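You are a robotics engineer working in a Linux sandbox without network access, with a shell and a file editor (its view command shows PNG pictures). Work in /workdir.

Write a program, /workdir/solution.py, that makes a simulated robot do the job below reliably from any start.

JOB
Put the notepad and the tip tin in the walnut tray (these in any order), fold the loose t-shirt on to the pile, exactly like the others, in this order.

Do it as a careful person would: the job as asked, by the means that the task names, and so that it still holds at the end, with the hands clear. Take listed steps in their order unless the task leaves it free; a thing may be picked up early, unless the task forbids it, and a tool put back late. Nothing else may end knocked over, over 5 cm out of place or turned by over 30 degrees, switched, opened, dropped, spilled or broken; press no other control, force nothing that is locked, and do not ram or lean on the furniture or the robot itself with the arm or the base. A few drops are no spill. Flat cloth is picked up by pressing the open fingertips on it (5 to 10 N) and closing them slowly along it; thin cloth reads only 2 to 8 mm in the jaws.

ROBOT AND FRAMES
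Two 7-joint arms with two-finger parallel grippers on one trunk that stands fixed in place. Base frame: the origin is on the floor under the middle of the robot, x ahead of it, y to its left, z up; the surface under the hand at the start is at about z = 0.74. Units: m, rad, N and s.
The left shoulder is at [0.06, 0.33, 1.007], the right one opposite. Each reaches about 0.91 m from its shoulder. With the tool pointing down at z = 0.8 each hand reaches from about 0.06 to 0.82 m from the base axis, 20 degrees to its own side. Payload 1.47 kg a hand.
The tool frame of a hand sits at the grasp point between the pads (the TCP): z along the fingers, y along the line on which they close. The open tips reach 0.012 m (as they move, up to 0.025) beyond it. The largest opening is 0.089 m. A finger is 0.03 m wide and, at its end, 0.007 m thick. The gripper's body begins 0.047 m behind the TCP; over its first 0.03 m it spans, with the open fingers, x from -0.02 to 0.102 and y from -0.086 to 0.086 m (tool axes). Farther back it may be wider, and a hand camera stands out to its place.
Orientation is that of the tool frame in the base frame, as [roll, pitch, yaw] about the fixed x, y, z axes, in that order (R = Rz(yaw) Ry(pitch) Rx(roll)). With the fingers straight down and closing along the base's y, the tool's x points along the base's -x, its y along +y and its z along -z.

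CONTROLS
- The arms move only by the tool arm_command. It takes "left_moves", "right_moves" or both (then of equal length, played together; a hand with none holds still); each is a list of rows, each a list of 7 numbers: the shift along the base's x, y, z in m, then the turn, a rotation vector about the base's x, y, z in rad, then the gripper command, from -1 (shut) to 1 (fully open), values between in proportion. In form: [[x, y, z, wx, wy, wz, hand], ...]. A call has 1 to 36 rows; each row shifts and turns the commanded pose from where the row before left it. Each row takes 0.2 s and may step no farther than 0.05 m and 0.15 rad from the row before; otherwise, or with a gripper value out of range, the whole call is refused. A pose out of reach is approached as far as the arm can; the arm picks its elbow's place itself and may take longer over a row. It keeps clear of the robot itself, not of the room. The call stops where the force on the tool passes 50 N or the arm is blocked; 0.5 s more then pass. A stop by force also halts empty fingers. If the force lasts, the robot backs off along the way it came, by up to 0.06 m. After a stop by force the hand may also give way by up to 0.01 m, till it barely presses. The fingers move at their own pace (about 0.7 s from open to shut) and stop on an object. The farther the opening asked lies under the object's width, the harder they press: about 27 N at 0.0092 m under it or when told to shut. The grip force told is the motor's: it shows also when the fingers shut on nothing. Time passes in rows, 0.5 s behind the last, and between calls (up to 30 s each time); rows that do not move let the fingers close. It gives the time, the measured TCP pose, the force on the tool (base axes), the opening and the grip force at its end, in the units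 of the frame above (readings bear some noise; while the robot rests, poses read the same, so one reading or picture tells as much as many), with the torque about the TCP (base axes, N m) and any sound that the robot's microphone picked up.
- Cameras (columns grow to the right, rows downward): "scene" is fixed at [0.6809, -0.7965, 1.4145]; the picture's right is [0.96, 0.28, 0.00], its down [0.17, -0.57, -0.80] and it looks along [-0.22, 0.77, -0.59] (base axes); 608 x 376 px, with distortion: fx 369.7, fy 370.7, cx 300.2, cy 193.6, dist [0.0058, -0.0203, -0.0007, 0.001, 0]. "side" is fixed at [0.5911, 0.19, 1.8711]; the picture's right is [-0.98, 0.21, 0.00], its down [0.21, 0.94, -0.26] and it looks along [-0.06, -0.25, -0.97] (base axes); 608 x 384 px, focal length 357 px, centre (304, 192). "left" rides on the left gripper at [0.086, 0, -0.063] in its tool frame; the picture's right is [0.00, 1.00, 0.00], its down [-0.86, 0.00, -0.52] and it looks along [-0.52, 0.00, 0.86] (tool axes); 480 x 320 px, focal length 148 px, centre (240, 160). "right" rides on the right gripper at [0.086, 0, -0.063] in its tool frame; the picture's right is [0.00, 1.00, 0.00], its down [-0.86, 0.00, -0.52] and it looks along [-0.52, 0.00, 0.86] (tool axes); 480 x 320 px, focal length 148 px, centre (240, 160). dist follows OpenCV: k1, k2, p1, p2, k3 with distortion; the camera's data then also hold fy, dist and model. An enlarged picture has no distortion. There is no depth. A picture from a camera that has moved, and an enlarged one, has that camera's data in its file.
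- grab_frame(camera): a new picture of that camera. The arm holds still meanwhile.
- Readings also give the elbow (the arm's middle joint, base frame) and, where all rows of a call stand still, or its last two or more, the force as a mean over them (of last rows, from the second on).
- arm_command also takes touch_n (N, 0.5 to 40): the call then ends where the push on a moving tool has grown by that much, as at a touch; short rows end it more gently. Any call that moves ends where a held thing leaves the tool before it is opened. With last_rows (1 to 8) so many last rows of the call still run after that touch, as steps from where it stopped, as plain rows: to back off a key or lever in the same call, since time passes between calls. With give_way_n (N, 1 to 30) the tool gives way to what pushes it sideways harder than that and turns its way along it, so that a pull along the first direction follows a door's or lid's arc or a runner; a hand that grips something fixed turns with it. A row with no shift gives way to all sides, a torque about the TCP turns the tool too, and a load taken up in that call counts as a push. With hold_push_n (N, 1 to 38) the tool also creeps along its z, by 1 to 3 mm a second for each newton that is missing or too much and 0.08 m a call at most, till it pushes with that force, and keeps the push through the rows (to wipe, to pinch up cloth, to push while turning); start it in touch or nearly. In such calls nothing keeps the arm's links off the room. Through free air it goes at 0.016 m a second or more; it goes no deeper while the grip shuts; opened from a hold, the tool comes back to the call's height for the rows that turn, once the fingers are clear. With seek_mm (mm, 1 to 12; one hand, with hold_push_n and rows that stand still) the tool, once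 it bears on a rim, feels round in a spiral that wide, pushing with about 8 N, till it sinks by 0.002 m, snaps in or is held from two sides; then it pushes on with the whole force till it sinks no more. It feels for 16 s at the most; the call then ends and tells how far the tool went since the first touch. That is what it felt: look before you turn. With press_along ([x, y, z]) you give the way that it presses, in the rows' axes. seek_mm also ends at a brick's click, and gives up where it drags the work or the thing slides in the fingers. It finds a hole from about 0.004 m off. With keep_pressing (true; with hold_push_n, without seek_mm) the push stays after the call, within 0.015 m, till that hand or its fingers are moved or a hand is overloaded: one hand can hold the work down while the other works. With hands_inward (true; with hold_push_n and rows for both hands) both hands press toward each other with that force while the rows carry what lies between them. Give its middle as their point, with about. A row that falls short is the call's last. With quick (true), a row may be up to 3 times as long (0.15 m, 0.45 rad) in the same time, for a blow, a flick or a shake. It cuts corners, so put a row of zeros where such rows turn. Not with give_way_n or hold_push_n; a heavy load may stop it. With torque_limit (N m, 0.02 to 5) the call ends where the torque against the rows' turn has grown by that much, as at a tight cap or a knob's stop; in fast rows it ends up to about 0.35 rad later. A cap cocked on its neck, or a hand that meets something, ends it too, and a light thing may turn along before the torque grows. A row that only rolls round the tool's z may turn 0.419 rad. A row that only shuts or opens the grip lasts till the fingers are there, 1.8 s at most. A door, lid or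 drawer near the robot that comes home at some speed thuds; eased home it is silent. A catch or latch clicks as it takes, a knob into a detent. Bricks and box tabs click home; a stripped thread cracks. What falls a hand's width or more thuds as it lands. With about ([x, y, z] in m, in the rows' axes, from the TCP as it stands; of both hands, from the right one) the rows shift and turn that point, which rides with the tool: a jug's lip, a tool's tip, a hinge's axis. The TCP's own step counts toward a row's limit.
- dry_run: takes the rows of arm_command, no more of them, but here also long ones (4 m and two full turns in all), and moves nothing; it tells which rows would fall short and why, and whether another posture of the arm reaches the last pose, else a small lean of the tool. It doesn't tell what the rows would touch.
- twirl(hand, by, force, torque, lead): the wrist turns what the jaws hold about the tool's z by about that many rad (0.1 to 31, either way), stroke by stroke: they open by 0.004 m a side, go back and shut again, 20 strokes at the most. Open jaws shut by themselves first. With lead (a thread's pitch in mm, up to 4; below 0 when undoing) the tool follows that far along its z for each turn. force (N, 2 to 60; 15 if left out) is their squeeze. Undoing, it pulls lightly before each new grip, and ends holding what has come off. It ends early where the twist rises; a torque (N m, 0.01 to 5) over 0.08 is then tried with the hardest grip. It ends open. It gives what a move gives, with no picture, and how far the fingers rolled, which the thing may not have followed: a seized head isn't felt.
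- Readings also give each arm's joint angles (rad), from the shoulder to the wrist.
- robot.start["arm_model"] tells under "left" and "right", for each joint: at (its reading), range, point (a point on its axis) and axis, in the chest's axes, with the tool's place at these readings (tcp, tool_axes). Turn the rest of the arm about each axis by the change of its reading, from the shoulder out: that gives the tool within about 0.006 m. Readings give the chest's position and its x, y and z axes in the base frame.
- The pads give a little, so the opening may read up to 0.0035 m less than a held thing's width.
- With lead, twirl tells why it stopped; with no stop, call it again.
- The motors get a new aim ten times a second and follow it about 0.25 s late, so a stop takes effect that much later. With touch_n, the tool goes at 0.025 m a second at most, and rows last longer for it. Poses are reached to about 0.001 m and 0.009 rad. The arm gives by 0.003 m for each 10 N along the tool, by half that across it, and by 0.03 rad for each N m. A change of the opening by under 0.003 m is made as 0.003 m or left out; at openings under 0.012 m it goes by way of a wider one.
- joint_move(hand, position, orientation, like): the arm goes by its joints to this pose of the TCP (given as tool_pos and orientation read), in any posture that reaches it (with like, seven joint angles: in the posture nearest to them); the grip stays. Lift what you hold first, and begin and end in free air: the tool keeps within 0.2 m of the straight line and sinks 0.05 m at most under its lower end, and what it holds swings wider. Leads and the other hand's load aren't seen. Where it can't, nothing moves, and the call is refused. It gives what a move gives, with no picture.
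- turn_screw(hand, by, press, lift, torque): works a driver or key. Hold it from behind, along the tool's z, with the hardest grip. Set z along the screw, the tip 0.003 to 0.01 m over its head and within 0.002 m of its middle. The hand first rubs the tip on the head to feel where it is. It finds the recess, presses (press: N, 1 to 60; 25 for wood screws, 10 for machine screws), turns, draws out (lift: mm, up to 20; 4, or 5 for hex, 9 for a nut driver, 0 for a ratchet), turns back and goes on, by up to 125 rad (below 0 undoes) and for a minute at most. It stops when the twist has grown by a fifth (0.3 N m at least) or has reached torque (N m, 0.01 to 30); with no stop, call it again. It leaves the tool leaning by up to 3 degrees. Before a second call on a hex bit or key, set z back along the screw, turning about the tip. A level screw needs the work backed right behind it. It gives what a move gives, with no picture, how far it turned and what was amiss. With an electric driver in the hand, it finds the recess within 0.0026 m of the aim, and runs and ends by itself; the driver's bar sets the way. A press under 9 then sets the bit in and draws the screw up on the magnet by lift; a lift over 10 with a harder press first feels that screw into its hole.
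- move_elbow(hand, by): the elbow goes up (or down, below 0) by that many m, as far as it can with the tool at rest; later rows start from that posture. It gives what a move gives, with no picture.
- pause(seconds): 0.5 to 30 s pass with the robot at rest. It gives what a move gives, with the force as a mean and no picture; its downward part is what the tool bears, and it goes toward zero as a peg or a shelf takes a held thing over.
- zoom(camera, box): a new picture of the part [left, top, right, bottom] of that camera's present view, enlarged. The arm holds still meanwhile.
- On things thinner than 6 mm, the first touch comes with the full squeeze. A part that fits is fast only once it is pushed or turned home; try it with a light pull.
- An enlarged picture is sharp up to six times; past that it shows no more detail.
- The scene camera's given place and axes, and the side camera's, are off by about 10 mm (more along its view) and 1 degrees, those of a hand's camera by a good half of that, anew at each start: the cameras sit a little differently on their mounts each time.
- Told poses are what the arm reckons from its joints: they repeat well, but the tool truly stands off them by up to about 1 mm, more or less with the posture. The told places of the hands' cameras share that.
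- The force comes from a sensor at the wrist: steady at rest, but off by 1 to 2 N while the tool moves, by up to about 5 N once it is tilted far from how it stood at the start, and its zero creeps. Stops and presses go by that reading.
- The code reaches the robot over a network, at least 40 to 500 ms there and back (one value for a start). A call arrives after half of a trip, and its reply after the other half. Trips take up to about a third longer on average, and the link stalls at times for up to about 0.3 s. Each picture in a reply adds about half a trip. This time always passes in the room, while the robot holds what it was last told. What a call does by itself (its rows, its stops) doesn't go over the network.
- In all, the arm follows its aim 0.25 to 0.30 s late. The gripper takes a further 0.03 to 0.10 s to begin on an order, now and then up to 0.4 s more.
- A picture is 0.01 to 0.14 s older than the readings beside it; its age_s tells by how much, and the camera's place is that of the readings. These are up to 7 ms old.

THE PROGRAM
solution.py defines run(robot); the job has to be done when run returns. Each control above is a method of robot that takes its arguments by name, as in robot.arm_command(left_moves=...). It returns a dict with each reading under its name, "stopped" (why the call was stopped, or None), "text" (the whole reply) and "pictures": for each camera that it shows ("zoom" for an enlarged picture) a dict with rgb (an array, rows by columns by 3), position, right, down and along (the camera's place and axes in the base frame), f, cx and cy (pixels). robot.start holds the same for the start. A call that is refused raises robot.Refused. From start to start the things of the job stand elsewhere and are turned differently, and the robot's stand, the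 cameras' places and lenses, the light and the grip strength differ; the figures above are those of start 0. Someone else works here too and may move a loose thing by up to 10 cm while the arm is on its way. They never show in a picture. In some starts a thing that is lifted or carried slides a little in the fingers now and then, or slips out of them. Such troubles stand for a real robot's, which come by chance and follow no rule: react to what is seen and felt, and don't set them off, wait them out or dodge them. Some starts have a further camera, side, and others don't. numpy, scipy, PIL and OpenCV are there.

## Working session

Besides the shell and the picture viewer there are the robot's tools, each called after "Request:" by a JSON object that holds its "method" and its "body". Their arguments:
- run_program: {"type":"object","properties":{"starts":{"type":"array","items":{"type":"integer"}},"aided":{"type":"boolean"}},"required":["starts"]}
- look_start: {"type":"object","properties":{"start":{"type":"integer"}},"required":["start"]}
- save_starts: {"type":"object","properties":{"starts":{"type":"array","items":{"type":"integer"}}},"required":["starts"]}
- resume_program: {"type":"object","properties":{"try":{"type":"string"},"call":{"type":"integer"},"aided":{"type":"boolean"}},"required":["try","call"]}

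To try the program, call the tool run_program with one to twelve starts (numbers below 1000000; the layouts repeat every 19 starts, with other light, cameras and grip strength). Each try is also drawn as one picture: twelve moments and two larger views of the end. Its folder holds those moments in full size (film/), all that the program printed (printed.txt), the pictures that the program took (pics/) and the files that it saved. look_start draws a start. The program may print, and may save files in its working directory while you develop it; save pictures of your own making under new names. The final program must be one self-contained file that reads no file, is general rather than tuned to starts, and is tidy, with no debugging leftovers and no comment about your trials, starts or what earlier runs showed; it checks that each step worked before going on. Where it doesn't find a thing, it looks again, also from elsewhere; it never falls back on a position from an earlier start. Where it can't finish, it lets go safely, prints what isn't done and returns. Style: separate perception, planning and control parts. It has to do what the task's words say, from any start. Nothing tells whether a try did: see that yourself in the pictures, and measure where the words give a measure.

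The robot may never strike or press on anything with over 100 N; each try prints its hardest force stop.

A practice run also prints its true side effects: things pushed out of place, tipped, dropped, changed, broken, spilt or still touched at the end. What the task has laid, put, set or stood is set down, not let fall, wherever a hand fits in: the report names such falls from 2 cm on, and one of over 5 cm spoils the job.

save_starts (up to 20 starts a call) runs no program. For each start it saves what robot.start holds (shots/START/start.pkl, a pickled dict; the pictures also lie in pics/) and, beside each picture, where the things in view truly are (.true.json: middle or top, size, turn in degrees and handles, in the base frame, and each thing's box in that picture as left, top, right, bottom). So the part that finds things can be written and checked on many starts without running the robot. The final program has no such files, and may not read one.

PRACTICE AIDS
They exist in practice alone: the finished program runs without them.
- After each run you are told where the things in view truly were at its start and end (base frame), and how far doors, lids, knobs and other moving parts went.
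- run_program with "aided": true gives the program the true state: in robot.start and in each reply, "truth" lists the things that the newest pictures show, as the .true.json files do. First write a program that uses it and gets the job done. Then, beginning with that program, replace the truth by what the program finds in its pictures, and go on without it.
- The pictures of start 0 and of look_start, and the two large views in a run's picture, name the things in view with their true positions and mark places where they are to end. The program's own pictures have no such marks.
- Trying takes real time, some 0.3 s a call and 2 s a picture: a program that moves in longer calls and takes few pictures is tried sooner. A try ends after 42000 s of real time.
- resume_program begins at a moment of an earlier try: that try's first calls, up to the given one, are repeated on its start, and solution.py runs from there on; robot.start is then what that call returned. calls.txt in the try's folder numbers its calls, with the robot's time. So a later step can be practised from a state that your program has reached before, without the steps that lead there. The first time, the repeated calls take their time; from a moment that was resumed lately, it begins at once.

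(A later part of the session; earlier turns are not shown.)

```bash
cd /workdir; cat dev/p0_head.py dev/p1_see.py dev/p2_find.py
```

```text
"""Put the notepad and the tip tin in the tray, then fold the t-shirt on to the pile.

The shirt is hung from a hem corner, spread along its diagonal, laid flat and
face up, its two sides are tucked under, and the strip is picked up across its
middle and laid on the pile.  Every stage is checked by camera or by the
fingers' opening; a stage that went wrong sends the shirt back to be spread anew.
"""
import re
from contextlib import suppress
from dataclasses import dataclass

import cv2
import numpy as np
from scipy import ndimage, optimize
from scipy.spatial import cKDTree
from scipy.spatial.transform import Rotation

# ----------------------------------------------------------------------------
# The robot and the things of the job (m, rad, N)
# ----------------------------------------------------------------------------

LEFT, RIGHT = HANDS = ('left', 'right')
SHOULDER = {LEFT: np.array([0.06, 0.33, 1.007]), RIGHT: np.array([0.06, -0.33, 1.007])}
OTHER = {LEFT: RIGHT, RIGHT: LEFT}
WRIST_CLEARANCE = 0.22  # from the other arm's foot
ARM_SPAN, WRIST_LENGTH, WRIST_OFFSET = 0.649, 0.247, 0.076
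FULL_OPENING = 0.089
TABLE_Z = 0.74
UP = np.array([0.0, 0.0, 1.0])

TRAY_SIZE, TRAY_HEIGHT, TRAY_FLOOR = (0.13, 0.2), 0.022, 0.004
PILE_SIZE = (0.372, 0.286)


@dataclass(frozen=True)
class Item:
    name: str
    length: float
    width: float
    height: float
    place: float  # where it goes in the tray, along the tray's length


TIN = Item('tip tin', 0.05, 0.05, 0.036, -0.05)
NOTEPAD = Item('notepad', 0.09, 0.055, 0.016, 0.04)

# Half the outline of the open shirt as (across, down), from between the collar's peaks.
HALF_PATTERN = np.array([(0, 0.022), (0.04, 0.017), (0.065, 0.008), (0.078, 0), (0.092, 0.016),
                         (0.209, 0.061), (0.366, 0.17), (0.295, 0.285), (0.25, 0.275),
                         (0.25, 0.68), (0, 0.68)])
SHIRT_HALF_WIDTH, SHIRT_LENGTH = HALF_PATTERN[-2]
LOGO_DOWN, LOGO_AREA = 0.188, 0.0034
NEAR, FAR = 1, -1  # the sides of a shirt that lies with its hem to the left
STRIP_WIDTH = 0.26  # with the sides tucked under; its ends widen to the pile's width as they hang


class Mishap(Exception):
    """A step did not work out."""


# ----------------------------------------------------------------------------
# Geometry
# ----------------------------------------------------------------------------

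def norm(v):
    return float(np.linalg.norm(v))


def unit(v):
    return np.asarray(v, float) / max(norm(v), 1e-9)


def heading(angle):
    return np.array([np.cos(angle), np.sin(angle)])


def bearing(v):
    return float(np.arctan2(v[1], v[0]))


def half_turn(angle):
    """The same line's angle within a quarter turn of zero."""
    return (angle + np.pi / 2) % np.pi - np.pi / 2


def turn(rotation_vector):
    return Rotation.from_rotvec(rotation_vector).as_matrix()


def at(xy, z):
    return np.array([xy[0], xy[1], z], float)


@dataclass
class Box:
    """A rectangle on the table; yaw is the direction of its first size."""
    centre: np.ndarray
    size: tuple
    yaw: float

    def point(self, ahead, left=0.0):
        return self.centre + ahead * heading(self.yaw) + left * heading(self.yaw + np.pi / 2)

    def corners(self):
        return [self.point(a * self.size[0] / 2, b * self.size[1] / 2) for a in (-1, 1) for b in (-1, 1)]

    def measures(self, size, tolerance):
        return bool(np.all(abs(np.sort(self.size) - np.sort(size)) < tolerance))

    def beyond(self, points):
        """How far points lie outside the rectangle (below zero inside)."""
        d = np.asarray(points) - self.centre
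        return np.maximum(abs(d @ heading(self.yaw)) - self.size[0] / 2,
                          abs(d @ heading(self.yaw + np.pi / 2)) - self.size[1] / 2)

    @staticmethod
    def around(points):
        """The smallest rectangle round the points, with its first size nearest to x."""
        centre, size, degrees = cv2.minAreaRect(np.asarray(points, np.float32) * 1000)
        yaw, size = half_turn(np.radians(degrees)), np.array(size) / 1000
        if abs(yaw) > np.pi / 4:
            yaw, size = half_turn(yaw + np.pi / 2), size[::-1]
        return Box(np.array(centre) / 1000, tuple(size), yaw)


# ----------------------------------------------------------------------------
# Perception: pictures, top views and colours
# ----------------------------------------------------------------------------

CELL = 0.002
GRID_X, GRID_Y = np.arange(1.2, 0.05, -CELL), np.arange(1.3, -0.7, -CELL)
GRID = np.stack(np.meshgrid(GRID_X, GRID_Y, indexing='ij'), -1)


def cell_of(xy):
    xy = np.asarray(xy)
    return (GRID_X[0] - xy[..., 0]) / CELL, (GRID_Y[0] - xy[..., 1]) / CELL


def sample(grid, xy):
    """Values of a top view at places on the table."""
    rows, cols = cell_of(np.atleast_2d(xy))
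    return grid[np.clip(np.rint(rows).astype(int), 0, grid.shape[0] - 1),
                np.clip(np.rint(cols).astype(int), 0, grid.shape[1] - 1)]


def disc(radius):
    cells = 2 * int(round(radius / CELL)) + 1
    return cv2.getStructuringElement(cv2.MORPH_ELLIPSE, (cells, cells))


def opened(mask, radius):
    return cv2.morphologyEx(mask.astype(np.uint8), cv2.MORPH_OPEN, disc(radius)) > 0


def closed(mask, radius):
    return cv2.morphologyEx(mask.astype(np.uint8), cv2.MORPH_CLOSE, disc(radius)) > 0


def filled(mask):
    outlines, _ = cv2.findContours(mask.astype(np.uint8), cv2.RETR_EXTERNAL, cv2.CHAIN_APPROX_SIMPLE)
    return cv2.drawContours(np.zeros(mask.shape, np.uint8), outlines, -1, 1, cv2.FILLED) > 0


def hull(mask):
    corners = cv2.convexHull(cv2.findNonZero(mask.astype(np.uint8)))
    return cv2.fillConvexPoly(np.zeros(mask.shape, np.uint8), corners, 1) > 0


def depth_in(mask):
    return cv2.distanceTransform(mask.astype(np.uint8), cv2.DIST_L2, 5) * CELL


def area(mask):
    return np.count_nonzero(mask) * CELL ** 2


def blobs(mask, least):
    """The connected parts of a top view's mask of at least that area, largest first."""
    _, labels, stats, _ = cv2.connectedComponentsWithStats(mask.astype(np.uint8))
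    sizes = stats[1:, cv2.CC_STAT_AREA] * CELL ** 2
    return [labels == k + 1 for k in np.argsort(-sizes)[:8] if sizes[k] >= least]


class View:
    """A hand camera's picture; mount corrects the camera's told place and axes."""

    def __init__(self, hand, picture, mount):
        self.hand, self.picture = hand, picture
        self.position, self.matrix = self.camera(mount)
        self.rgb = cv2.GaussianBlur(np.asarray(picture['rgb'], np.float32), (0, 0), 0.7)
        r, g, b = np.moveaxis(self.rgb + 6, -1, 0)
        self.light = g
        self.warmth, self.yellow = (r - g) / (r + g), (g - b) / (g + b)
        self.redness, self.blue = self.warmth - self.yellow, b / r

    def camera(self, mount):
        p = self.picture
        axes = np.array([p['right'], p['down'], p['along']], float).T
        lens = np.array([[p['f'], 0, p['cx'] - 0.5], [0, p['f'], p['cy'] - 0.5], [0, 0, 1]])
        turned = axes @ Rotation.from_rotvec(mount[3:]).as_matrix()
        return np.asarray(p['position']) + axes @ mount[:3], lens @ turned.T

    def pixel(self, point, mount=None):
        position, matrix = (self.position, self.matrix) if mount is None else self.camera(mount)
        q = matrix @ (point - position)
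        return q[:2] / q[2]

    def top(self, layer, z):
        """A layer of the picture as seen from above, for what lies at height z."""
        corner = np.array([GRID_X[0], GRID_Y[0], z]) - self.position
        warp = self.matrix @ np.column_stack([(0, -CELL, 0), (-CELL, 0, 0), corner])
        top = cv2.warpPerspective(np.asarray(layer, np.float32), warp, (len(GRID_Y), len(GRID_X)),
                                  flags=cv2.INTER_LINEAR | cv2.WARP_INVERSE_MAP)
        depth = np.add.outer(warp[2, 1] * np.arange(len(GRID_X)), warp[2, 0] * np.arange(len(GRID_Y)))
        top[depth + warp[2, 2] < 0.01] = 0
        return top

    def covers(self, box, z):
        """Whether the picture shows all of a rectangle at height z."""
        rows, cols = self.light.shape
        pixels = np.array([self.pixel(at(corner, z)) for corner in box.corners()])
        return bool(np.all(pixels > 2) and np.all(pixels < (cols - 3, rows - 3)))

    def footprint(self, mask, low, high):
        """The ground plan of an upright thing between two heights, from its silhouette."""
        return (self.top(mask, low) > 0.5) & (self.top(mask, high) > 0.5)

    def cloth(self):
        """Where the picture shows shirt cloth, as a share from 0 to 1."""
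        return np.clip((self.redness - 0.13) / 0.1 + 0.5, 0, 1)


def calibrate(sightings, guesses):
    """Fit both cameras' mounts to (view, landmark, pixel) sightings of fixed landmarks.

    Returns the mounts, the landmarks' places and each sighting's miss in pixels.
    """
    names = list(guesses)
    spread = np.tile([0.006] * 3 + [0.01] * 3, 2)

    def unpack(values):
        return dict(zip(HANDS, values[:12].reshape(2, 6))), dict(zip(names, values[12:].reshape(-1, 3)))

    def misses(values):
        mounts, marks = unpack(values)
        return np.array([view.pixel(marks[name], mounts[view.hand]) - pixel for view, name, pixel in sightings])

    def residuals(values):
        return np.r_[misses(values).ravel() / 0.4, values[:12] / spread]

    start = np.r_[np.zeros(12), np.ravel([guesses[name] for name in names])]
    values = optimize.least_squares(residuals, start, loss='soft_l1', f_scale=2, x_scale=0.01).x
    return (*unpack(values), np.linalg.norm(misses(values), axis=1))


# ----------------------------------------------------------------------------
# Perception: the table, the pile, the tray and the small things
# ----------------------------------------------------------------------------

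@dataclass
class Table:
    """The two edges that bound the work: the near one (x) and the left one (y)."""
    near: float
    left: float


def run_length(mask, start, direction, limit=0.45):
    """How far the mask goes on from a point in a direction."""
    steps = np.arange(0, limit, CELL / 2)
    inside = sample(mask, start + np.outer(steps, direction))
    return float(steps[np.argmin(inside)]) if not inside.all() else limit


def edges_of(mask, box, stations):
    """How far the mask reaches to the left and to the right of a rectangle's axis, at stations along it."""
    side = heading(box.yaw + np.pi / 2)
    return np.array([[run_length(mask, box.point(s), way) for s in stations] for way in (side, -side)])


def centred(mask, box, stations):
    """The rectangle shifted sideways and turned on to the mask's middle line."""
    left, right = edges_of(mask, box, stations)
    slope, offset = np.polyfit(stations, (left - right) / 2, 1)
    return Box(box.point(0, offset), box.size, box.yaw + slope)


def find_pile(view, top):
    """The rectangle of the folded shirts, from their fold to their collar's peaks, or None."""
    for part in blobs(opened(view.top(view.cloth(), top - 0.006) > 0.5, 0.006), 0.06):
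        box, solid = Box.around(GRID[part]), hull(part)
        if box.measures(PILE_SIZE, 0.05) and area(filled(part)) > 0.78 * np.prod(box.size):
            box = centred(solid, box, np.linspace(-0.13, 0.1, 12))
            to_fold = run_length(solid, box.centre, -heading(box.yaw))
            return Box(box.point(PILE_SIZE[0] / 2 - to_fold), PILE_SIZE, box.yaw)
    return None


def find_table(view, pile):
    """The table's edges, each as the sharpest fall in brightness away from the pile."""
    light = np.log(view.top(view.light, TABLE_Z) + 1)

    def edge(profile, places, low, high):
        rise = np.gradient(ndimage.gaussian_filter1d(profile, 1.5))
        return float(places[np.argmax(np.where((places > low) & (places < high), rise, -np.inf))])

    x, y = pile.centre
    near = edge(-np.median(light[:, (GRID_Y > y + 0.2) & (GRID_Y < y + 0.9)], axis=1), GRID_X, x - 0.4, x - 0.18)
    left = edge(np.median(light[(GRID_X > near + 0.03) & (GRID_X < near + 0.6)], axis=0), GRID_Y, y + 0.9, y + 1.3)
    return Table(near, left)


def find_tray(view, pile):
    """The tray's outer rectangle, or None."""
    rim = TABLE_Z + TRAY_HEIGHT
    around = abs(pile.beyond(GRID) - 0.05) < 0.04
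    wood = np.percentile(view.top(view.light, rim)[around], 75)
    dark = (view.light < 0.55 * wood) & (view.redness < 0.2) & (view.warmth > 0.05)
    for part in blobs(opened(view.footprint(dark, TABLE_Z, rim) & (pile.beyond(GRID) > 0.005), 0.002), 0.004):
        box = Box.around(GRID[part])
        if box.measures(TRAY_SIZE, 0.02):
            return box
    return None


def tin_shapes(view):
    """Silhouettes of the picture's yellow things, made whole where glare cuts into them."""
    yellow = (view.yellow > 0.27) & (view.redness < 0.0) & (view.warmth < 0.27) & (view.light > 30)
    _, labels, stats, _ = cv2.connectedComponentsWithStats(yellow.astype(np.uint8))
    sizes = stats[1:, cv2.CC_STAT_AREA]
    return [hull(labels == k + 1) for k in np.argsort(-sizes)[:6] if sizes[k] > 20]


def find_item(view, item, region, floor):
    """The rectangle of the tin or the notepad, standing at height floor in the region, or None."""
    if item is TIN:
        parts = [view.footprint(shape, floor, floor + item.height) & region for shape in tin_shapes(view)]
    else:
        cover = view.top((view.warmth < 0.06) & (view.blue > 0.72) & (view.light > 30), floor + item.height) > 0.5
        parts = blobs(opened(filled(closed(cover & region, 0.002)), 0.008), 0.0)
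    for part in parts:
        if area(part) > 0.45 * item.length * item.width:
            box = Box.around(GRID[part])
            if box.measures((item.length, item.width), 0.02):
                return box if box.size[0] > box.size[1] else Box(box.centre, box.size[::-1], box.yaw + np.pi / 2)
    return None


def sight_tin(view, near):
    """The middle of the tin's silhouette, in pixels, or None."""
    if view.covers(Box(near[:2], (0.09, 0.09), 0), near[2]):
        for shape in tin_shapes(view):
            middle = np.argwhere(shape).mean(0)[::-1]
            if norm(middle - view.pixel(near)) < 0.04 * view.picture['f'] / norm(near - view.position):
                return middle
    return None


def sight_tray(view, pile):
    """The middle of the tray, in pixels, or None."""
    tray = find_tray(view, pile)
    if tray is None or not view.covers(tray, TABLE_Z):
        return None
    return view.pixel(at(tray.centre, TABLE_Z + TRAY_HEIGHT / 2))
```

```bash
cd /workdir; cat dev/p3_shirt.py dev/p4_plan.py
```

```text
# ----------------------------------------------------------------------------
# Perception: the loose shirt
# ----------------------------------------------------------------------------

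def pattern_points():
    """Evenly spaced points of the open shirt's outline, and their outward normals."""
    points, normals = [], []
    for a, b in zip(HALF_PATTERN[:-1], HALF_PATTERN[1:]):
        count = max(1, round(norm(b - a) / 0.006))
        points += [a + (b - a) * (k + 0.5) / count for k in range(count)]
        normals += [unit(b - a)[::-1] * (1, -1)] * count
    return np.vstack([points, np.multiply(points, (-1, 1))]), np.vstack([normals, np.multiply(normals, (-1, 1))])


PATTERN, PATTERN_NORMALS = pattern_points()
ACROSS, DOWN = PATTERN.T
COLLAR = (abs(ACROSS) < 0.115) & (DOWN < 0.1)
HEM = DOWN > SHIRT_LENGTH - 0.001


def shoulder_part(side, out_to):
    return (side * ACROSS > 0.115) & (side * ACROSS < out_to) & (DOWN < 0.17)


def side_part(side):
    return (side * ACROSS > SHIRT_HALF_WIDTH - 0.001) & (DOWN > 0.32)


def shoulder_down(across):
    return float(np.interp(abs(across), HALF_PATTERN[:7, 0], HALF_PATTERN[:7, 1]))


class Cloth:
    """The loose shirt's silhouette and print as they lie on the table."""

    def __init__(self, mask, pale):
        self.mask = filled(mask)
        self.logo = pale & ~mask & (depth_in(self.mask) > 0.01)
        self.centre = GRID[self.mask].mean(0)
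        rim = max(cv2.findContours(self.mask.astype(np.uint8), cv2.RETR_EXTERNAL, cv2.CHAIN_APPROX_NONE)[0], key=len)
        self.outline = ndimage.gaussian_filter1d(GRID[rim[:, 0, 1], rim[:, 0, 0]], 1.0, axis=0, mode='wrap')
        tangents = np.roll(self.outline, -3, axis=0) - np.roll(self.outline, 3, axis=0)
        self.normals = tangents[:, ::-1] * (1, -1) / (np.linalg.norm(tangents, axis=1, keepdims=True) + 1e-9)
        if sample(self.mask, self.outline + 0.006 * self.normals).mean() > 0.5:
            self.normals *= -1
        self.outline += self.normals * CELL / 2
        self.edges = cKDTree(np.hstack([self.outline, 0.015 * self.normals]))

    def right_end(self):
        return self.outline[np.argmin(self.outline[:, 1])]

    def logo_within(self, distance, point):
        return area(self.logo & (np.linalg.norm(GRID - point, axis=-1) < distance)) > 0.15 * LOGO_AREA

    def logo_place(self):
        """The middle of what shows of the print, or None."""
        return GRID[self.logo].mean(0) if area(self.logo) > 0.15 * LOGO_AREA else None

    def farthest_from(self, origin, usable):
        """The place that lies farthest from a point among the usable ones well inside the cloth, or None."""
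        inner = GRID[(depth_in(self.mask) > 0.016) & usable]
        return inner[np.argmax(np.linalg.norm(inner - origin, axis=1))] if len(inner) else None

    def nearest_edge(self, points, normals):
        """Distances to, and numbers of, the nearest outline points that face the same way."""
        return self.edges.query(np.concatenate([points, 0.015 * normals], -1))

    def tips(self, radius=0.035):
        """For each outline point: the share of cloth round it, and the way into the cloth."""
        kernel = disc(radius).astype(np.float32)
        share = cv2.filter2D(self.mask.astype(np.float32), -1, kernel / kernel.sum())
        rows, cols = np.gradient(cv2.GaussianBlur(share, (0, 0), 2))
        inward = -np.stack([sample(rows, self.outline), sample(cols, self.outline)], -1)
        return sample(share, self.outline), inward / (np.linalg.norm(inward, axis=1, keepdims=True) + 1e-9)


def find_cloth(view, pile, z=TABLE_Z + 0.004, margin=0.012):
    """The shirt's part that lies beside the pile (or with the pile's left part, within a margin below zero), or None."""
    beside = (pile.beyond(GRID) > margin) & (GRID[..., 1] > pile.centre[1] - 0.4)
    cloth = view.cloth()
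    parts = blobs(opened(view.footprint(cloth, z, z + 0.03) & beside, 0.008), 0.003)
    if not parts:
        return None
    pale = view.top(view.light > 1.6 * np.median(view.light[cloth > 0.99]), z) > 0.5
    near = depth_in(~parts[0]) < 0.04
    return Cloth(blobs((view.top(cloth, z) > 0.5) & beside & near, 0.0)[0], pale)


class Shirt:
    """The pattern laid over the cloth; across is positive on the near side of a shirt with its hem to the left."""

    def __init__(self, cloth, origin, frame):
        self.cloth, self.origin, self.frame = cloth, origin, frame
        self.across, self.down = unit(frame[:, 0]), unit(frame[:, 1])

    def point(self, across, down):
        return self.origin + self.frame @ (across, down)

    def locate(self, points):
        return (points - self.origin) @ np.linalg.inv(self.frame).T

    def placed(self, part):
        return self.origin + PATTERN[part] @ self.frame.T, PATTERN_NORMALS[part] @ self.frame.T

    def shows(self, part, within=0.012):
        """The share of a part of the pattern that the silhouette follows."""
        return float(np.mean(self.cloth.nearest_edge(*self.placed(part))[0] < within))

    def logo_share(self):
        """How much of the print on the chest shows."""
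        across, down = self.locate(GRID[self.cloth.logo]).T
        return np.count_nonzero((abs(across) < 0.06) & (abs(down - LOGO_DOWN) < 0.08)) * CELL ** 2 / LOGO_AREA

    def face_up(self):
        return self.logo_share() > 0.1

    def lies_flat(self):
        """Whether it lies along the table with the print, the collar, the far side and the hem where they belong."""
        return (self.logo_share() > 0.7 and abs(self.down[0] + 0.03) < 0.11 and abs(norm(self.frame[:, 1]) - 1) < 0.03
                and self.shows(COLLAR) > 0.5 and self.shows(side_part(FAR)) > 0.7
                and self.shows(HEM & (ACROSS > -0.2) & (ACROSS < 0.08), 0.018) > 0.8)

    def offers_shoulder(self):
        """Whether the hem is to the left and the near shoulder lies open."""
        return self.down[1] > 0.5 and self.shows(shoulder_part(NEAR, 0.2)) > 0.7

    def from_corner(self, point):
        """How far a place is from where the near hem corner belongs."""
        return norm(point - self.point(NEAR * SHIRT_HALF_WIDTH, SHIRT_LENGTH))

    def corner(self):
        """The cloth's end towards the near hem corner, and the way into the cloth from there."""
        out = unit(NEAR * self.across + self.down)
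        return self.cloth.outline[np.argmax(self.cloth.outline @ out)], -out

    def shoulder(self, across, inset):
        """A place just inside the shoulder's edge."""
        inside = self.point(across, shoulder_down(across) + 0.04)
        return inside - (np.clip(run_length(self.cloth.mask, inside, -self.down), 0.025, 0.05) - inset) * self.down

    def hem(self, across, inset):
        """A place just inside the hem."""
        inside = self.point(across, SHIRT_LENGTH - 0.08)
        return inside + (run_length(self.cloth.mask, inside, self.down) - inset) * self.down

    def fitted(self, part, stiffness):
        """The pattern pulled on to the silhouette; the stiffer, the less it shears and stretches."""
        shirt = self
        for grasp in (0.04, 0.025, 0.015, 0.01, 0.008, 0.008):
            distance, index = self.cloth.nearest_edge(*shirt.placed(part))
            weight = 1 / (1 + (distance / grasp) ** 2)
            edge, normal = self.cloth.outline[index], self.cloth.normals[index]
            design = np.hstack([normal, normal * PATTERN[part, :1], normal * PATTERN[part, 1:]]) * weight[:, None]
            turn, _, back = np.linalg.svd(shirt.frame)
            a, d = (turn @ back).T
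            zero = np.zeros(2)
            strain = stiffness * np.array([np.r_[zero, a, zero], np.r_[zero, zero, d], 0.3 * np.r_[zero, d, a]])
            values = np.linalg.lstsq(np.vstack([design, strain]),
                                     np.r_[np.sum(edge * normal, 1) * weight, stiffness, stiffness, 0], rcond=None)[0]
            shirt = Shirt(self.cloth, values[:2], values[2:].reshape(2, 2).T)
        return shirt


def find_collar(cloth):
    """The pattern laid with its collar on the one in the silhouette, or None."""
    outline, span = cloth.outline, 2 * HALF_PATTERN[3, 0]
    yoke = COLLAR | shoulder_part(1, 0.2) | shoulder_part(-1, 0.2)
    candidates = []
    for k in range(0, len(outline), 2):
        ahead = outline[(k + np.arange(50, 110)) % len(outline)]
        other = ahead[np.argmin(abs(np.linalg.norm(ahead - outline[k], axis=1) - span))]
        origin, across = (outline[k] + other) / 2, unit(other - outline[k])
        down = np.array([across[1], -across[0]])
        if sample(cloth.mask, origin)[0]:
            continue
        for sign in (1, -1):
            shirt = Shirt(cloth, origin, sign * np.column_stack([across, down]))
            if sample(cloth.mask, shirt.point(0, 0.05))[0]:
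                misses = np.minimum(cloth.nearest_edge(*shirt.placed(yoke))[0], 0.015)
                candidates.append((np.average(misses, weights=1 + 2 * COLLAR[yoke]), k, shirt))
    if not candidates:
        return None
    shirt = min(candidates, key=lambda candidate: candidate[0])[2].fitted(yoke, 1.0)
    logo = cloth.logo_place()
    agrees = logo is None or norm(shirt.locate(logo) - (0, LOGO_DOWN)) < 0.07
    return shirt if agrees and shirt.shows(COLLAR, 0.008) > 0.75 and area(cloth.mask) > 0.1 else None


def find_on_diagonal(cloth, sleeve, corner):
    """The pattern laid by where the far sleeve and the near hem corner were held, and moved on to the near shoulder."""
    yaw = bearing(corner - sleeve) - 0.86
    frame = np.column_stack([heading(yaw + np.pi / 2), heading(yaw)])
    shirt = Shirt(cloth, sleeve - frame @ (-0.335, 0.113), frame)
    beyond = run_length(cloth.mask, shirt.point(0.17, shoulder_down(0.17) + 0.08), -shirt.down) - 0.08
    return Shirt(cloth, shirt.origin - beyond * shirt.down, frame) if abs(beyond) < 0.04 else None


def find_body(cloth, side=FAR):
    """The pattern fitted to the collar, one side and the hem, or None."""
    shirt = find_collar(cloth)
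    return shirt and shirt.fitted(COLLAR | shoulder_part(side, 0.2) | side_part(side) | HEM, 1.0)


class Strip:
    """The shirt with both sides tucked under; its axis is centred on the middle of the hem and faces that way."""

    def __init__(self, cloth, rough, length):
        self.mask, self.length = cloth.mask, length
        box = centred(self.mask, rough, np.linspace(-0.2, 0.24, 12))
        self.axis = Box(box.point(run_length(self.mask, box.centre, heading(box.yaw))), box.size, box.yaw)

    @staticmethod
    def of(shirt):
        strip = Strip(shirt.cloth, Box(shirt.point(0, 0.36), (SHIRT_LENGTH, PILE_SIZE[1]), bearing(shirt.down)), 0)
        strip.length, strip.collar_off = (strip.axis.centre - shirt.origin) @ turn(strip.axis.yaw * UP)[:2, :2]
        return strip

    def sides(self, from_hem):
        """How far the near and the far side lie from the axis, at these distances from the hem."""
        return edges_of(self.mask, self.axis, -np.asarray(from_hem))

    def is_even(self):
        sides = self.sides(np.arange(0.04, 0.62, 0.02))
        return (abs(self.length - SHIRT_LENGTH) < 0.025 and abs(self.collar_off) < 0.022
                and np.all(abs(sides - STRIP_WIDTH / 2) < 0.022))


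# ----------------------------------------------------------------------------
# Planning: tool poses within the arms' reach
# ----------------------------------------------------------------------------

FINGERS_DOWN = np.diag([1.0, -1.0, -1.0])
CAMERA_PLACE = np.array([0.086, 0.0, -0.063])
ALONG_X, ALONG_Y = np.pi / 2, 0.0  # the yaws at which the jaws close along the base's x and y
CROSS_FOLD = 0.365  # from the collar's peaks
CROSS_GAP, CROSS_TILT = 0.15, 0.1  # of the hands that hold the strip across its middle


@dataclass
class Pose:
    """A waypoint; what is None stays as it is."""
    position: np.ndarray = None
    axes: np.ndarray = None
    opening: float = None

    def shifted(self, by, opening=None):
        return Pose(self.position + by, self.axes, opening)

    def step_to(self, other):
        """The shift and the turn that lead to another pose."""
        return np.r_[other.position - self.position, Rotation.from_matrix(other.axes @ self.axes.T).as_rotvec()]


def in_steps(starts, paths, pace):
    """Each hand's poses, row by row, on its way through the waypoints; the hands reach them together."""
    steps, now = {hand: [] for hand in paths}, dict(starts)
    for k in range(max(map(len, paths.values()))):
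        goals = {}
        for hand, path in paths.items():
            given = vars(path[min(k, len(path) - 1)])
            goals[hand] = Pose(**{name: old if given[name] is None else given[name] for name, old in vars(now[hand]).items()})
        legs = {hand: now[hand].step_to(goals[hand]) for hand in paths}
        count = max(1, *(int(np.ceil(max(norm(leg[:3]) / pace[0], norm(leg[3:]) / pace[1]) - 1e-6)) for leg in legs.values()))
        for hand, leg in legs.items():
            steps[hand] += [Pose(now[hand].position + share * leg[:3], turn(share * leg[3:]) @ now[hand].axes, goals[hand].opening)
                            for share in np.arange(1, count + 1) / count]
        now = goals
    return steps


def tool_axes(yaw, lean=0.0, towards=None):
    """Fingers down with the camera on the side of yaw, then leant so that they point out towards a bearing."""
    towards = yaw if towards is None else towards
    return turn(lean * at(heading(towards - np.pi / 2), 0)) @ turn(yaw * UP) @ FINGERS_DOWN


WAITING = Pose(np.array([0.48, -0.36, 1.15]), tool_axes(0, 0.1), FULL_OPENING)  # the right hand, out of the left one's way


def outward(hand, point):
    return bearing(point[:2] - SHOULDER[hand][:2])


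def slack(hand, point, axes):
    """How much farther the arm could stretch at this pose."""
    arm = point - SHOULDER[hand]
    along = arm @ axes[:, 2]
    return ARM_SPAN - np.hypot(norm(arm - along * axes[:, 2]) - WRIST_OFFSET, along - WRIST_LENGTH)


def reach_left(hand, offset, z, reach=0.885):
    """How far the hand gets from its shoulder along one level axis, at an offset along the other."""
    return float(np.sqrt(max(reach ** 2 - offset ** 2 - (z - SHOULDER[hand][2]) ** 2, 0.0)))


def farthest_x(hand, y, z, reach=0.885):
    return SHOULDER[hand][0] + reach_left(hand, y - SHOULDER[hand][1], z, reach)


def clearance(hand, point, axes):
    """How much nearer the wrist could come to the other arm's foot."""
    return norm((point - WRIST_LENGTH * axes[:, 2] - SHOULDER[OTHER[hand]])[:2]) - WRIST_CLEARANCE


def carrying(hand, point, yaw, spare=0.025):
    """A pose in the air that leans away from the shoulder no more than the reach and the other arm ask."""
    point = np.array(point, float)
    choices = [tool_axes(yaw, lean, outward(hand, point)) for lean in np.arange(0, 2.3, 0.05)]
    return Pose(point, max(choices, key=lambda axes: min(slack(hand, point, axes) - spare, clearance(hand, point, axes), 0)))


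def tip_drop(lean, opening):
    """How far the fingertips lie under the TCP."""
    beyond = np.interp(opening, (0.035, 0.05, 0.07, 0.089), (0.025, 0.023, 0.019, 0.012))
    return float(beyond * np.cos(lean) + 0.015 * np.sin(lean))


@dataclass
class Stance:
    """How a hand stands on a surface, with both fingertips equally low."""
    xy: np.ndarray
    yaw: float
    lean: float

    def pose(self, surface, opening):
        return Pose(at(self.xy, surface + tip_drop(self.lean, opening)), tool_axes(self.yaw, self.lean), opening)

    def moved(self, ahead):
        return Stance(self.xy + ahead * heading(self.yaw), self.yaw, self.lean)

    def drawn_back(self, hand):
        """The stance on the same place with the wrist nearer to its own shoulder."""
        return Stance(self.xy, self.yaw + np.clip(outward(hand, self.xy) - self.yaw, -0.15, 0.15), min(self.lean + 0.15, 1.0))


def stance_at(hand, xy, yaw, most_turn=0.9, least_lean=0.0, most_lean=1.0):
    """The stance nearest to upright at that yaw (or its opposite) which reaches the place, or None."""
    yaw = outward(hand, xy) + half_turn(yaw - outward(hand, xy))
    crossing = xy[1] * (1 if hand == RIGHT else -1)
    least_lean = min(most_lean, max(least_lean, np.interp(crossing, (0.2, 0.4), (0.0, 0.3))))
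    options = [(lean + 0.8 * abs(turn), lean, yaw + turn) for lean in np.arange(least_lean, most_lean + 0.01, 0.05)
               for turn in np.linspace(-most_turn, most_turn, 2 * int(most_turn / 0.1 + 0.5) + 1)]
    for _, lean, turned in sorted(options):
        point, axes = at(xy, TABLE_Z + 0.04), tool_axes(turned, lean)
        if slack(hand, point, axes) > 0.01 and clearance(hand, point, axes) > 0:
            return Stance(np.array(xy, float), turned, lean)
    return None


def looking(hand, target, height):
    """A pose whose camera looks at a place on the table, from as nearly over it as the arm gets."""
    home = SHOULDER[hand][:2] + (0.3, 0)
    over = np.array([target[0], min(target[1], 0.12) if hand == RIGHT else max(target[1], -0.12)])
    for share in np.arange(1, -0.01, -0.05):
        eye = at(home + share * (over - home), TABLE_Z + height)
        sight = unit(at(target, TABLE_Z) - eye)
        axes = tool_axes(0, np.arccos(-sight[2]), bearing(sight)) @ FINGERS_DOWN @ tool_axes(0, 0.25)
        if slack(hand, eye - axes @ CAMERA_PLACE, axes) > 0.02:
            break
    return Pose(eye - axes @ CAMERA_PLACE, axes, FULL_OPENING)


def calibration_poses(hand, target):
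    """Poses that show a landmark from several sides, distances and rolls."""
    towards, poses = outward(hand, target), []
    for lean, distance, roll in ((0.6, 0.5, 0.0), (0.4, 0.36, 0.9), (0.4, 0.36, -0.9), (0.8, 0.24, 0.0)):
        axes = tool_axes(towards + roll, lean, towards)
        poses.append(Pose(target - axes[:, 2] * distance, axes))
    return poses


def paths_of(waypoints, yaws, spare=0.025):
    """Each hand's way through its points, carrying at its yaw."""
    return {hand: [carrying(hand, point, yaws[hand], spare) for point in points] for hand, points in waypoints.items()}


def diagonal_ends(near, y, tray):
    """How far out the right and the left hand lay the stretched diagonal, so that it passes the tray by."""
    for back in np.arange(0, 0.16, 0.01):
        right = min(near + 0.47 - back, farthest_x(RIGHT, y, TABLE_Z + 0.06))
        left = min(near + 0.47 + min(back, 0.08), farthest_x(LEFT, y + 0.78, TABLE_Z + 0.06))
        gaps = tray.beyond(np.linspace((right, y), (left, y + 0.78), 40))
        if gaps[0] > 0.05 and gaps.min() > 0.02:
            break
    return (right, left) if back else (min(right, left),) * 2


def side_lay(near, y, length, reach, towards):
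    """Both hands' points for laying down the shirt that hangs by its side, towards the robot or away from it."""
    def point(hand, x, height):
        own_y = y if hand == RIGHT else y + length
        return min(x, farthest_x(hand, own_y, TABLE_Z + height, reach)), own_y, TABLE_Z + height

    if towards:
        start = min(point(RIGHT, near + 0.525, 0.43)[0], point(LEFT, near + 0.525, 0.48)[0])
        end = max(start - 0.455, near - 0.02)
    else:
        start = near + 0.03
        end = point(RIGHT, start + 0.455, 0.043)[0]
    # (share of the way, the right hand's height, how much farther on and higher the left one is)
    steps = ((0, 0.55, 0, 0.05), (0, 0.43, 0, 0.05), (0.43, 0.23, 0.02, 0.04), (0.93, 0.053, 0.04, 0.015), (1, 0.043, 0.045, 0))
    return {RIGHT: [point(RIGHT, start + share * (end - start), z) for share, z, _, _ in steps],
            LEFT: [point(LEFT, start + share * (end - start) + np.sign(end - start) * on, z + dz) for share, z, on, dz in steps]}


def cross_stances(strip, shift=(0.0, 0.0)):
    """Where the hands pinch the strip across its middle if it were shifted by so much, or None."""
    to_fold, yaw = strip.length - CROSS_FOLD, strip.axis.yaw - np.pi / 2
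    (near,), (far,) = strip.sides([to_fold])
    left = stance_at(LEFT, strip.axis.point(-to_fold, (near - far - CROSS_GAP) / 2) + shift, yaw, 0.5, 0, 0.45)
    right = left and stance_at(RIGHT, strip.axis.point(-to_fold, (near - far + CROSS_GAP) / 2) + shift, yaw, 0.5,
                               left.lean + 0.25, left.lean + 0.5)
    return right and {LEFT: left, RIGHT: right}


def pile_lay(pile, top, start, out):
    """The steps that bring the doubled strip over the pile's far end (two) and lay it towards the robot."""
    angle = pile.yaw + np.pi / 2
    steps = ((pile.point(out), 0.39), (pile.point(min(out, 0.185)), 0.35), (pile.point(-0.11), 0.08), (pile.point(-0.17), 0.045))
    return ([(at((start + pile.point(0.1)) / 2 - (0, 0.07), top + 0.41), angle - 0.2, CROSS_TILT)]
            + [(at(xy, top + z), angle, CROSS_TILT if z > 0.1 else CROSS_TILT * (z - 0.045) / 0.07) for xy, z in steps])


@dataclass
class CrossHold:
    """Both hands on the line across the strip's middle, as they pinched it."""
    stances: dict
    gap: float

    @property
    def angle(self):
        return bearing(self.stances[LEFT].xy - self.stances[RIGHT].xy)

    def pose(self, hand, middle, angle, tilt):
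        """The fingers tilt towards each other, which keeps the hanging sides from flaring, and pitch as the reach asks."""
        stance, line, inward = self.stances[hand], at(heading(angle), 0), 1 if hand == RIGHT else -1
        point, closing = middle - inward * self.gap / 2 * line, np.cross(line, UP)
        level = tool_axes(stance.yaw + angle - self.angle, stance.lean)
        options = sorted((abs(pitch) + 2 * more, pitch, more) for pitch in np.arange(-1.8, 1.85, 0.1) for more in np.arange(0, 0.9, 0.1))
        choices = [turn(pitch * line) @ turn(inward * (tilt + more) * closing) @ level for _, pitch, more in options]
        return Pose(point, max(choices, key=lambda axes: min(slack(hand, point, axes), 0.025)))

    def paths(self, steps):
        """Both hands' ways for steps of (the line's middle, its angle, the tilt)."""
        return {hand: [self.pose(hand, *step) for step in steps] for hand in HANDS}


def tip_to_take(cloth, free, near):
    """The stance of the left hand on the most pointed end of the cloth near a place, or None."""
    share, inward = cloth.tips()
    places = cloth.outline + 0.02 * inward
    cost = share + 0.5 * np.linalg.norm(places - near, axis=1)
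    usable = sample(free, places) & (np.linalg.norm(places - SHOULDER[LEFT][:2], axis=1) < 0.84)
    if not usable.any():
        return None
    best = np.argmin(np.where(usable, cost, np.inf))
    return stance_at(LEFT, places[best], bearing(inward[best]), most_turn=1.5)
```

```bash
cd /workdir; cat dev/p5_ctl.py dev/p6_job.py
```

```text
# ----------------------------------------------------------------------------
# Control
# ----------------------------------------------------------------------------

# Paces as the most that one row shifts and turns.
FREE, BRISK, STEADY, CREEP = (0.12, 0.4), (0.07, 0.25), (0.049, 0.148), (0.003, 0.05)
MOST_ROWS = 36
EASY_POSTURE = [0.0, -0.74, 0.0, 1.85, 0.0, 1.53, 0.0]
FINGER_FREE_BOX = [90, 0, 390, 200]
ONE_LAYER, TWO_LAYERS = 0.0012, 0.0054  # the least opening that such a pinch of cloth reads
PINCH_PUSH = 8.0


def grip_command(opening):
    return float(np.clip(2 * opening / FULL_OPENING - 1, -1, 1))


class Arms:
    """Moves, grips and pictures, with the latest readings."""

    def __init__(self, robot):
        self.robot, self.readings = robot, dict(robot.start)
        self.opening = {hand: self.width(hand) for hand in HANDS}
        self.mounts = {hand: np.zeros(6) for hand in HANDS}

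    def call(self, control, **arguments):
        try:
            reply = getattr(self.robot, control)(**arguments)
        except self.robot.Refused as refusal:
            raise Mishap(f'{control} was refused: {refusal}')
        self.readings.update(reply)
        trace_call(self, control, reply)  # DEV
        return reply

    def position(self, hand):
        return np.array(self.readings[hand + '_tool_pos'], float)

    def axes(self, hand):
        return Rotation.from_euler('xyz', self.readings[hand + '_orientation']).as_matrix()

    def yaw(self, hand):
        return bearing(self.axes(hand)[:, 0])

    def width(self, hand):
        return self.readings[hand + '_width']

    def span(self):
        return norm(self.position(LEFT) - self.position(RIGHT))

    def raised(self, hand, by):
        return Pose(self.position(hand) + by * UP)

    def look(self, hand, box=FINGER_FREE_BOX):
        if box is None:
            picture = self.call('grab_frame', camera=hand)['pictures'][hand]
        else:
            picture = self.call('zoom', camera=hand, box=box)['pictures']['zoom']
        return View(hand, picture, self.mounts[hand])

    def unwind(self, hand, pose):
        """Go to a pose by the joints, into an easy posture with the elbow up."""
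        self.call('joint_move', hand=hand, position=pose.position.tolist(), like=EASY_POSTURE,
                  orientation=Rotation.from_matrix(pose.axes).as_euler('xyz').tolist())

    def retire(self, poses):
        """Bring the empty hands to these poses in an easy posture, by whichever way is open."""
        with suppress(Mishap):
            self.follow({hand: [self.raised(hand, 0.05).shifted(0, FULL_OPENING)] for hand in poses}, BRISK)
        waiting = dict(poses)
        for hand in 2 * list(poses):
            with suppress(Mishap):
                if hand in waiting:
                    self.unwind(hand, waiting[hand])
                    del waiting[hand]
        for hand, pose in waiting.items():
            self.go(hand, pose, pace=FREE)
            self.unwind(hand, pose)

    def park(self, hand):
        self.unwind(hand, Pose(np.array([0.36, SHOULDER[hand][1], 1.3]), tool_axes(0, 0.5)))

    def pose(self, hand):
        return Pose(self.position(hand), self.axes(hand), self.opening[hand])

    def rows(self, steps):
        """The arm command's rows for each hand's poses."""
        return {hand + '_moves': [[*a.step_to(b).tolist(), grip_command(b.opening)]
                                  for a, b in zip([self.pose(hand)] + poses, poses)]
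                for hand, poses in steps.items()}

    def follow(self, paths, pace=STEADY, **options):
        """Take the hands through their waypoints in step; tells whether a touch that was asked for ended that."""
        if pace[0] > 0.05:
            options['quick'] = True
        for _ in range(30):
            steps = in_steps({hand: self.pose(hand) for hand in paths}, paths, pace)
            reply = self.call('arm_command', **self.rows({hand: own[:MOST_ROWS] for hand, own in steps.items()}), **options)
            # A row that falls short is the last of a call for two hands; a small miss is passed over.
            short = len(paths) > 1 and re.search(r'out of reach.*?row (\d+)', reply['text'])
            done = int(short[1]) if short else MOST_ROWS
            aims = {hand: own[:done][-1] for hand, own in steps.items()}
            self.opening.update({hand: aim.opening for hand, aim in aims.items()})
            paths = {hand: own[done + bool(short):] or own[done:] for hand, own in steps.items()}
            if reply['stopped'] and 'touch_n' not in options:
                raise Mishap(f"a move ended early ({reply['stopped']})")
            if reply['stopped'] or not all(paths.values()):
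                return bool(reply['stopped'])
            if self.off(aims) > 0.06:
                break
        raise Mishap('a hand does not get along its way')

    def off(self, poses):
        return max(norm(self.position(hand) - pose.position) for hand, pose in poses.items())

    def in_reach(self, paths):
        text = self.call('dry_run', **self.rows(in_steps({hand: self.pose(hand) for hand in paths}, paths, FREE)))['text']
        trace('dry', text[:170] if 'fall short' in text else 'ok')  # DEV
        return 'fall short' not in text

    def first_in_reach(self, plans):
        """The first of several sets of paths that the arms can follow, or else the last."""
        for paths in plans:
            if self.in_reach(paths):
                break
        return paths

    def go(self, hand, *path, pace=STEADY, **options):
        return self.follow({hand: path}, pace, **options)

    def feel_down(self, hand, most):
        """Lower the hand until it, or what it holds, touches something."""
        return self.go(hand, self.raised(hand, -most), pace=CREEP, touch_n=3.5)

    def hover(self, stances, surface, opening):
        """Bring the open hands over their places, leaning more where the arms ask for it; gives the stances taken."""
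        if None in stances.values():
            raise Mishap('the cloth is out of reach')
        for _ in range(4):
            poses = {hand: stance.pose(surface + 0.055, opening) for hand, stance in stances.items()}
            paths = {hand: [pose.shifted(-0.08 * pose.axes[:, 2], opening), pose] for hand, pose in poses.items()}
            if self.in_reach({hand: path + [path[-1].shifted(-0.05 * UP)] for hand, path in paths.items()}):
                self.follow(paths, FREE)
                return stances
            hand = RIGHT if RIGHT in stances else LEFT
            stances = {**stances, hand: stances[hand].drawn_back(hand)}
        raise Mishap('the cloth is out of reach')

    def pinch(self, stances, surface, opening):
        """Lower the open fingertips on to the cloth, press, and close them slowly along it."""
        poses = {hand: stance.pose(surface + 0.005, opening) for hand, stance in stances.items()}
        if self.follow({hand: [pose] for hand, pose in poses.items()}, touch_n=5) and len(poses) > 1:
            for hand, pose in poses.items():
                if self.off({hand: pose}) > 0.012:
                    self.go(hand, pose, touch_n=5)
        if any(norm((self.position(hand) - pose.position)[:2]) > 0.015 for hand, pose in poses.items()):
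            raise Mishap('a hand did not get to its place')
        self.follow({hand: [Pose(opening=w) for w in np.linspace(opening, 0, 6)] for hand in poses}, hold_push_n=PINCH_PUSH)

    def take(self, stances, surface=TABLE_Z, opening=0.04, least=ONE_LAYER):
        """Pinch the cloth and lift it a little; a hand that got too little of it pinches again. Gives the stances taken."""
        planned = self.hover(stances, surface, opening)
        taken, hands = dict(planned), list(planned)
        for attempt, ahead in enumerate((0, 0, 0.01, -0.01)):
            taken.update({hand: planned[hand].moved(ahead if hand == LEFT else -ahead) for hand in hands})
            if attempt:
                self.follow({hand: [Pose(opening=opening)] * 3 + [taken[hand].pose(surface + 0.035, opening)] for hand in hands})
            self.pinch({hand: taken[hand] for hand in hands}, surface, opening)
            self.follow({hand: [self.raised(hand, 0.02)] for hand in hands})
            hands = [hand for hand in hands if not self.holding([hand], least)]
            if not hands:
                return taken
        raise Mishap('the cloth could not be pinched')

    def holding(self, hands, least=ONE_LAYER):
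        return all(self.width(hand) > least for hand in hands)

    def expect_cloth(self, hands, least=ONE_LAYER):
        if not self.holding(hands, least):
            raise Mishap('the cloth is not in the fingers')

    def stretch(self, most, force=2.5):
        """Draw the hands apart till the cloth between them is taut; gives their distance."""
        apart = unit(self.position(LEFT) - self.position(RIGHT)) * most / 2
        self.follow({LEFT: [Pose(self.position(LEFT) + apart)], RIGHT: [Pose(self.position(RIGHT) - apart)]},
                    (0.005, 0.05), touch_n=force)
        self.expect_cloth(HANDS)
        return self.span()

    def release(self, hands, opening=0.04):
        """Open the fingers and draw them out of the cloth."""
        self.follow({hand: [Pose(opening=opening)] * 3 + [self.raised(hand, 0.05).shifted(-0.05 * self.axes(hand)[:, 2])]
                     for hand in hands})


# ----------------------------------------------------------------------------
# The job: getting to know the table, and the small things
# ----------------------------------------------------------------------------

class Bench:
    """What is known of the table, the pile and the tray, and the looks that tell it."""

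    def __init__(self, arms):
        self.arms, self.pile_top, self.tray = arms, TABLE_Z + 0.04, None
        for hand in (RIGHT, LEFT):
            arms.park(hand)
        self.pile = self.search(lambda view: find_pile(view, self.pile_top), 'the pile', (0.5, -0.2))
        self.calibrate()
        self.find_pile()
        self.table = find_table(arms.look(LEFT, None), self.pile)

    def search(self, find, what, place, hand=RIGHT, height=0.52):
        """Look for something from over a place, and then from elsewhere."""
        for shift, higher in (((0, 0), 0), ((-0.1, 0.12), 0.06), ((0.08, -0.12), -0.06), ((0, 0.25), 0.08)):
            self.arms.go(hand, looking(hand, np.add(place, shift), height + higher), pace=FREE)
            found = find(self.arms.look(hand))
            if found is not None:
                return found
        raise Mishap(f'{what} is not to be seen')

    def find_pile(self):
        self.pile = self.search(lambda view: find_pile(view, self.pile_top), 'the pile', self.pile.centre)

    def find_tray(self):
        self.tray = self.search(lambda view: find_tray(view, self.pile), 'the tray', self.pile.point(0.2))
        return self.tray

    def free(self):
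        """Where a hand may pinch on the table: clear of its edges, the pile and the tray."""
        return ((GRID[..., 0] > self.table.near + 0.025) & (GRID[..., 1] < self.table.left - 0.13)
                & (self.pile.beyond(GRID) > 0.035) & (self.tray.beyond(GRID) > 0.06))

    def item_in(self, view, item):
        """The item's rectangle and the height of what it stands on, or None."""
        on_pile = find_item(view, item, self.pile.beyond(GRID) < 0.05, self.pile_top)
        if on_pile is not None and self.pile.beyond(on_pile.centre) < 0:
            return on_pile, self.pile_top
        beside = find_item(view, item, self.pile.beyond(GRID) < 0.3, TABLE_Z + TRAY_FLOOR / 2)
        return None if beside is None else (beside, TABLE_Z)

    def find_item(self, item):
        return self.search(lambda view: self.item_in(view, item), 'the ' + item.name, self.pile.point(0.12))

    def calibrate(self):
        """Correct both hand cameras' mounts from several looks at the tin and the tray."""
        arms = self.arms
        for _ in range(2):
            box, floor = self.find_item(TIN)
            marks = {'tin': at(box.centre, floor + TIN.height / 2), 'tray': at(self.find_tray().centre, TABLE_Z)}
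            views = []
            for hand in (RIGHT, LEFT):
                for pose in calibration_poses(hand, marks['tin']):
                    arms.go(hand, pose, pace=FREE)
                    views.append(arms.look(hand))
                arms.park(hand)
                views.append(arms.look(hand, None))
            sightings = [(view, name, pixel) for view in views
                         for name, pixel in (('tin', sight_tin(view, marks['tin'])), ('tray', sight_tray(view, self.pile)))
                         if pixel is not None]
            if len(sightings) >= 10:
                mounts, _, misses = calibrate(sightings, marks)
                trace('calibration', len(sightings), np.percentile(misses, [50, 85, 100]), mounts)  # DEV
                if np.percentile(misses, 85) < 2:
                    arms.mounts = mounts
                    return


class Stowing:
    """Takes the small things from the pile to the tray with the right hand."""

    def __init__(self, arms, bench):
        self.arms, self.bench = arms, bench

    def is_in(self, tray, box, item):
        rim = [box.centre + item.width / 2 * heading(a) for a in np.arange(8) * np.pi / 4]
        return tray.beyond(rim if item is TIN else box.corners()).max() < 0.004

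    def stow(self, item):
        """Tells whether the item is seen in the tray in the end."""
        for tries_left in range(5, -1, -1):
            try:
                tray = self.bench.find_tray()
                box, floor = self.bench.find_item(item)
                trace(item.name, box, floor, tray)  # DEV
                if self.is_in(tray, box, item):
                    return True
                if tries_left:
                    self.put(item, tray, *self.pick(item, tray, box, floor))
            except Mishap as mishap:
                print(f'{item.name}: {mishap}')
                self.let_go()
        return False

    def place_in(self, tray, item):
        """The stance for setting the item down, as near to its place in the tray as the arm gets."""
        for nearer in np.linspace(0, (TRAY_SIZE[0] - item.length) / 2 - 0.012, 3):
            stance = stance_at(RIGHT, tray.point(-nearer, item.place), tray.yaw, most_turn=0.2, most_lean=0.85)
            if stance:
                return stance
        return Stance(tray.point(-nearer, item.place), tray.yaw, 0.95)

    def pick(self, item, tray, box, floor):
        """Grip the item, leaning as the tray will ask; gives that lean and the TCP's height over the item's foot."""
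        arms, opening = self.arms, item.width + 0.028
        goal = self.place_in(tray, item)
        for _ in range(4):
            stance = Stance(box.centre, goal.yaw if item is TIN else half_turn(box.yaw), goal.lean)
            over = stance.pose(floor + item.height + 0.008, opening)
            arms.go(RIGHT, over.shifted(-0.1 * over.axes[:, 2], opening), pace=FREE)
            seen, floor = self.bench.item_in(arms.look(RIGHT), item) or self.bench.find_item(item)
            moved, box = norm(seen.centre - box.centre), seen
            if moved < 0.015:
                break
        stance = Stance(box.centre, goal.yaw if item is TIN else half_turn(box.yaw), goal.lean)
        arms.go(RIGHT, stance.pose(floor + item.height + 0.008, opening))
        touched = arms.feel_down(RIGHT, item.height + 0.022)
        found = arms.position(RIGHT)[2] - tip_drop(stance.lean, opening)
        trace('floor', found, touched, box)  # DEV
        if found > floor + 0.01:
            raise Mishap('a finger came down on something')
        grip = stance.pose(found + 0.004, item.width)
        arms.go(RIGHT, Pose(grip.position), *[Pose(opening=item.width - 0.007)] * 3)
        self.expect(item)
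        return stance.lean, grip.position[2] - found

    def expect(self, item):
        if abs(self.arms.width(RIGHT) - item.width) > 0.005:
            raise Mishap('it is not in the fingers')

    def put(self, item, tray, lean, stand):
        """Carry the item low over the pile and set it down on the tray's floor."""
        arms = self.arms
        carry = self.bench.pile_top + 0.01 + stand
        start = Pose(at(arms.position(RIGHT), carry), arms.axes(RIGHT))
        arms.go(RIGHT, start)
        for _ in range(3):
            self.expect(item)
            seen = find_tray(arms.look(LEFT, None), self.bench.pile)
            if seen is not None and norm(seen.centre - tray.centre) > 0.012:
                tray = seen
            goal = self.place_in(tray, item)
            arms.go(RIGHT, Pose(at(goal.xy, carry), tool_axes(goal.yaw, lean)))
            self.expect(item)
            arms.feel_down(RIGHT, carry - stand - TABLE_Z + 0.008)
            foot = arms.position(RIGHT)[2] - stand
            trace('foot', foot)  # DEV
            if foot < TABLE_Z + TRAY_FLOOR + 0.011:
                arms.go(RIGHT, *[Pose(opening=item.width + 0.012)] * 3, arms.raised(RIGHT, 0.09))
                return
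            arms.go(RIGHT, Pose(at(goal.xy, carry)), start)
        raise Mishap("it does not get down to the tray's floor")

    def let_go(self):
        """Set down what the hand may still hold, and get clear."""
        arms = self.arms
        try:
            if arms.width(RIGHT) > arms.opening[RIGHT] + 0.002:
                arms.feel_down(RIGHT, 0.06)
            arms.go(RIGHT, *[Pose(opening=arms.width(RIGHT) + 0.012)] * 3, arms.raised(RIGHT, 0.1))
        except Mishap as mishap:
            print(f'letting go: {mishap}')
```

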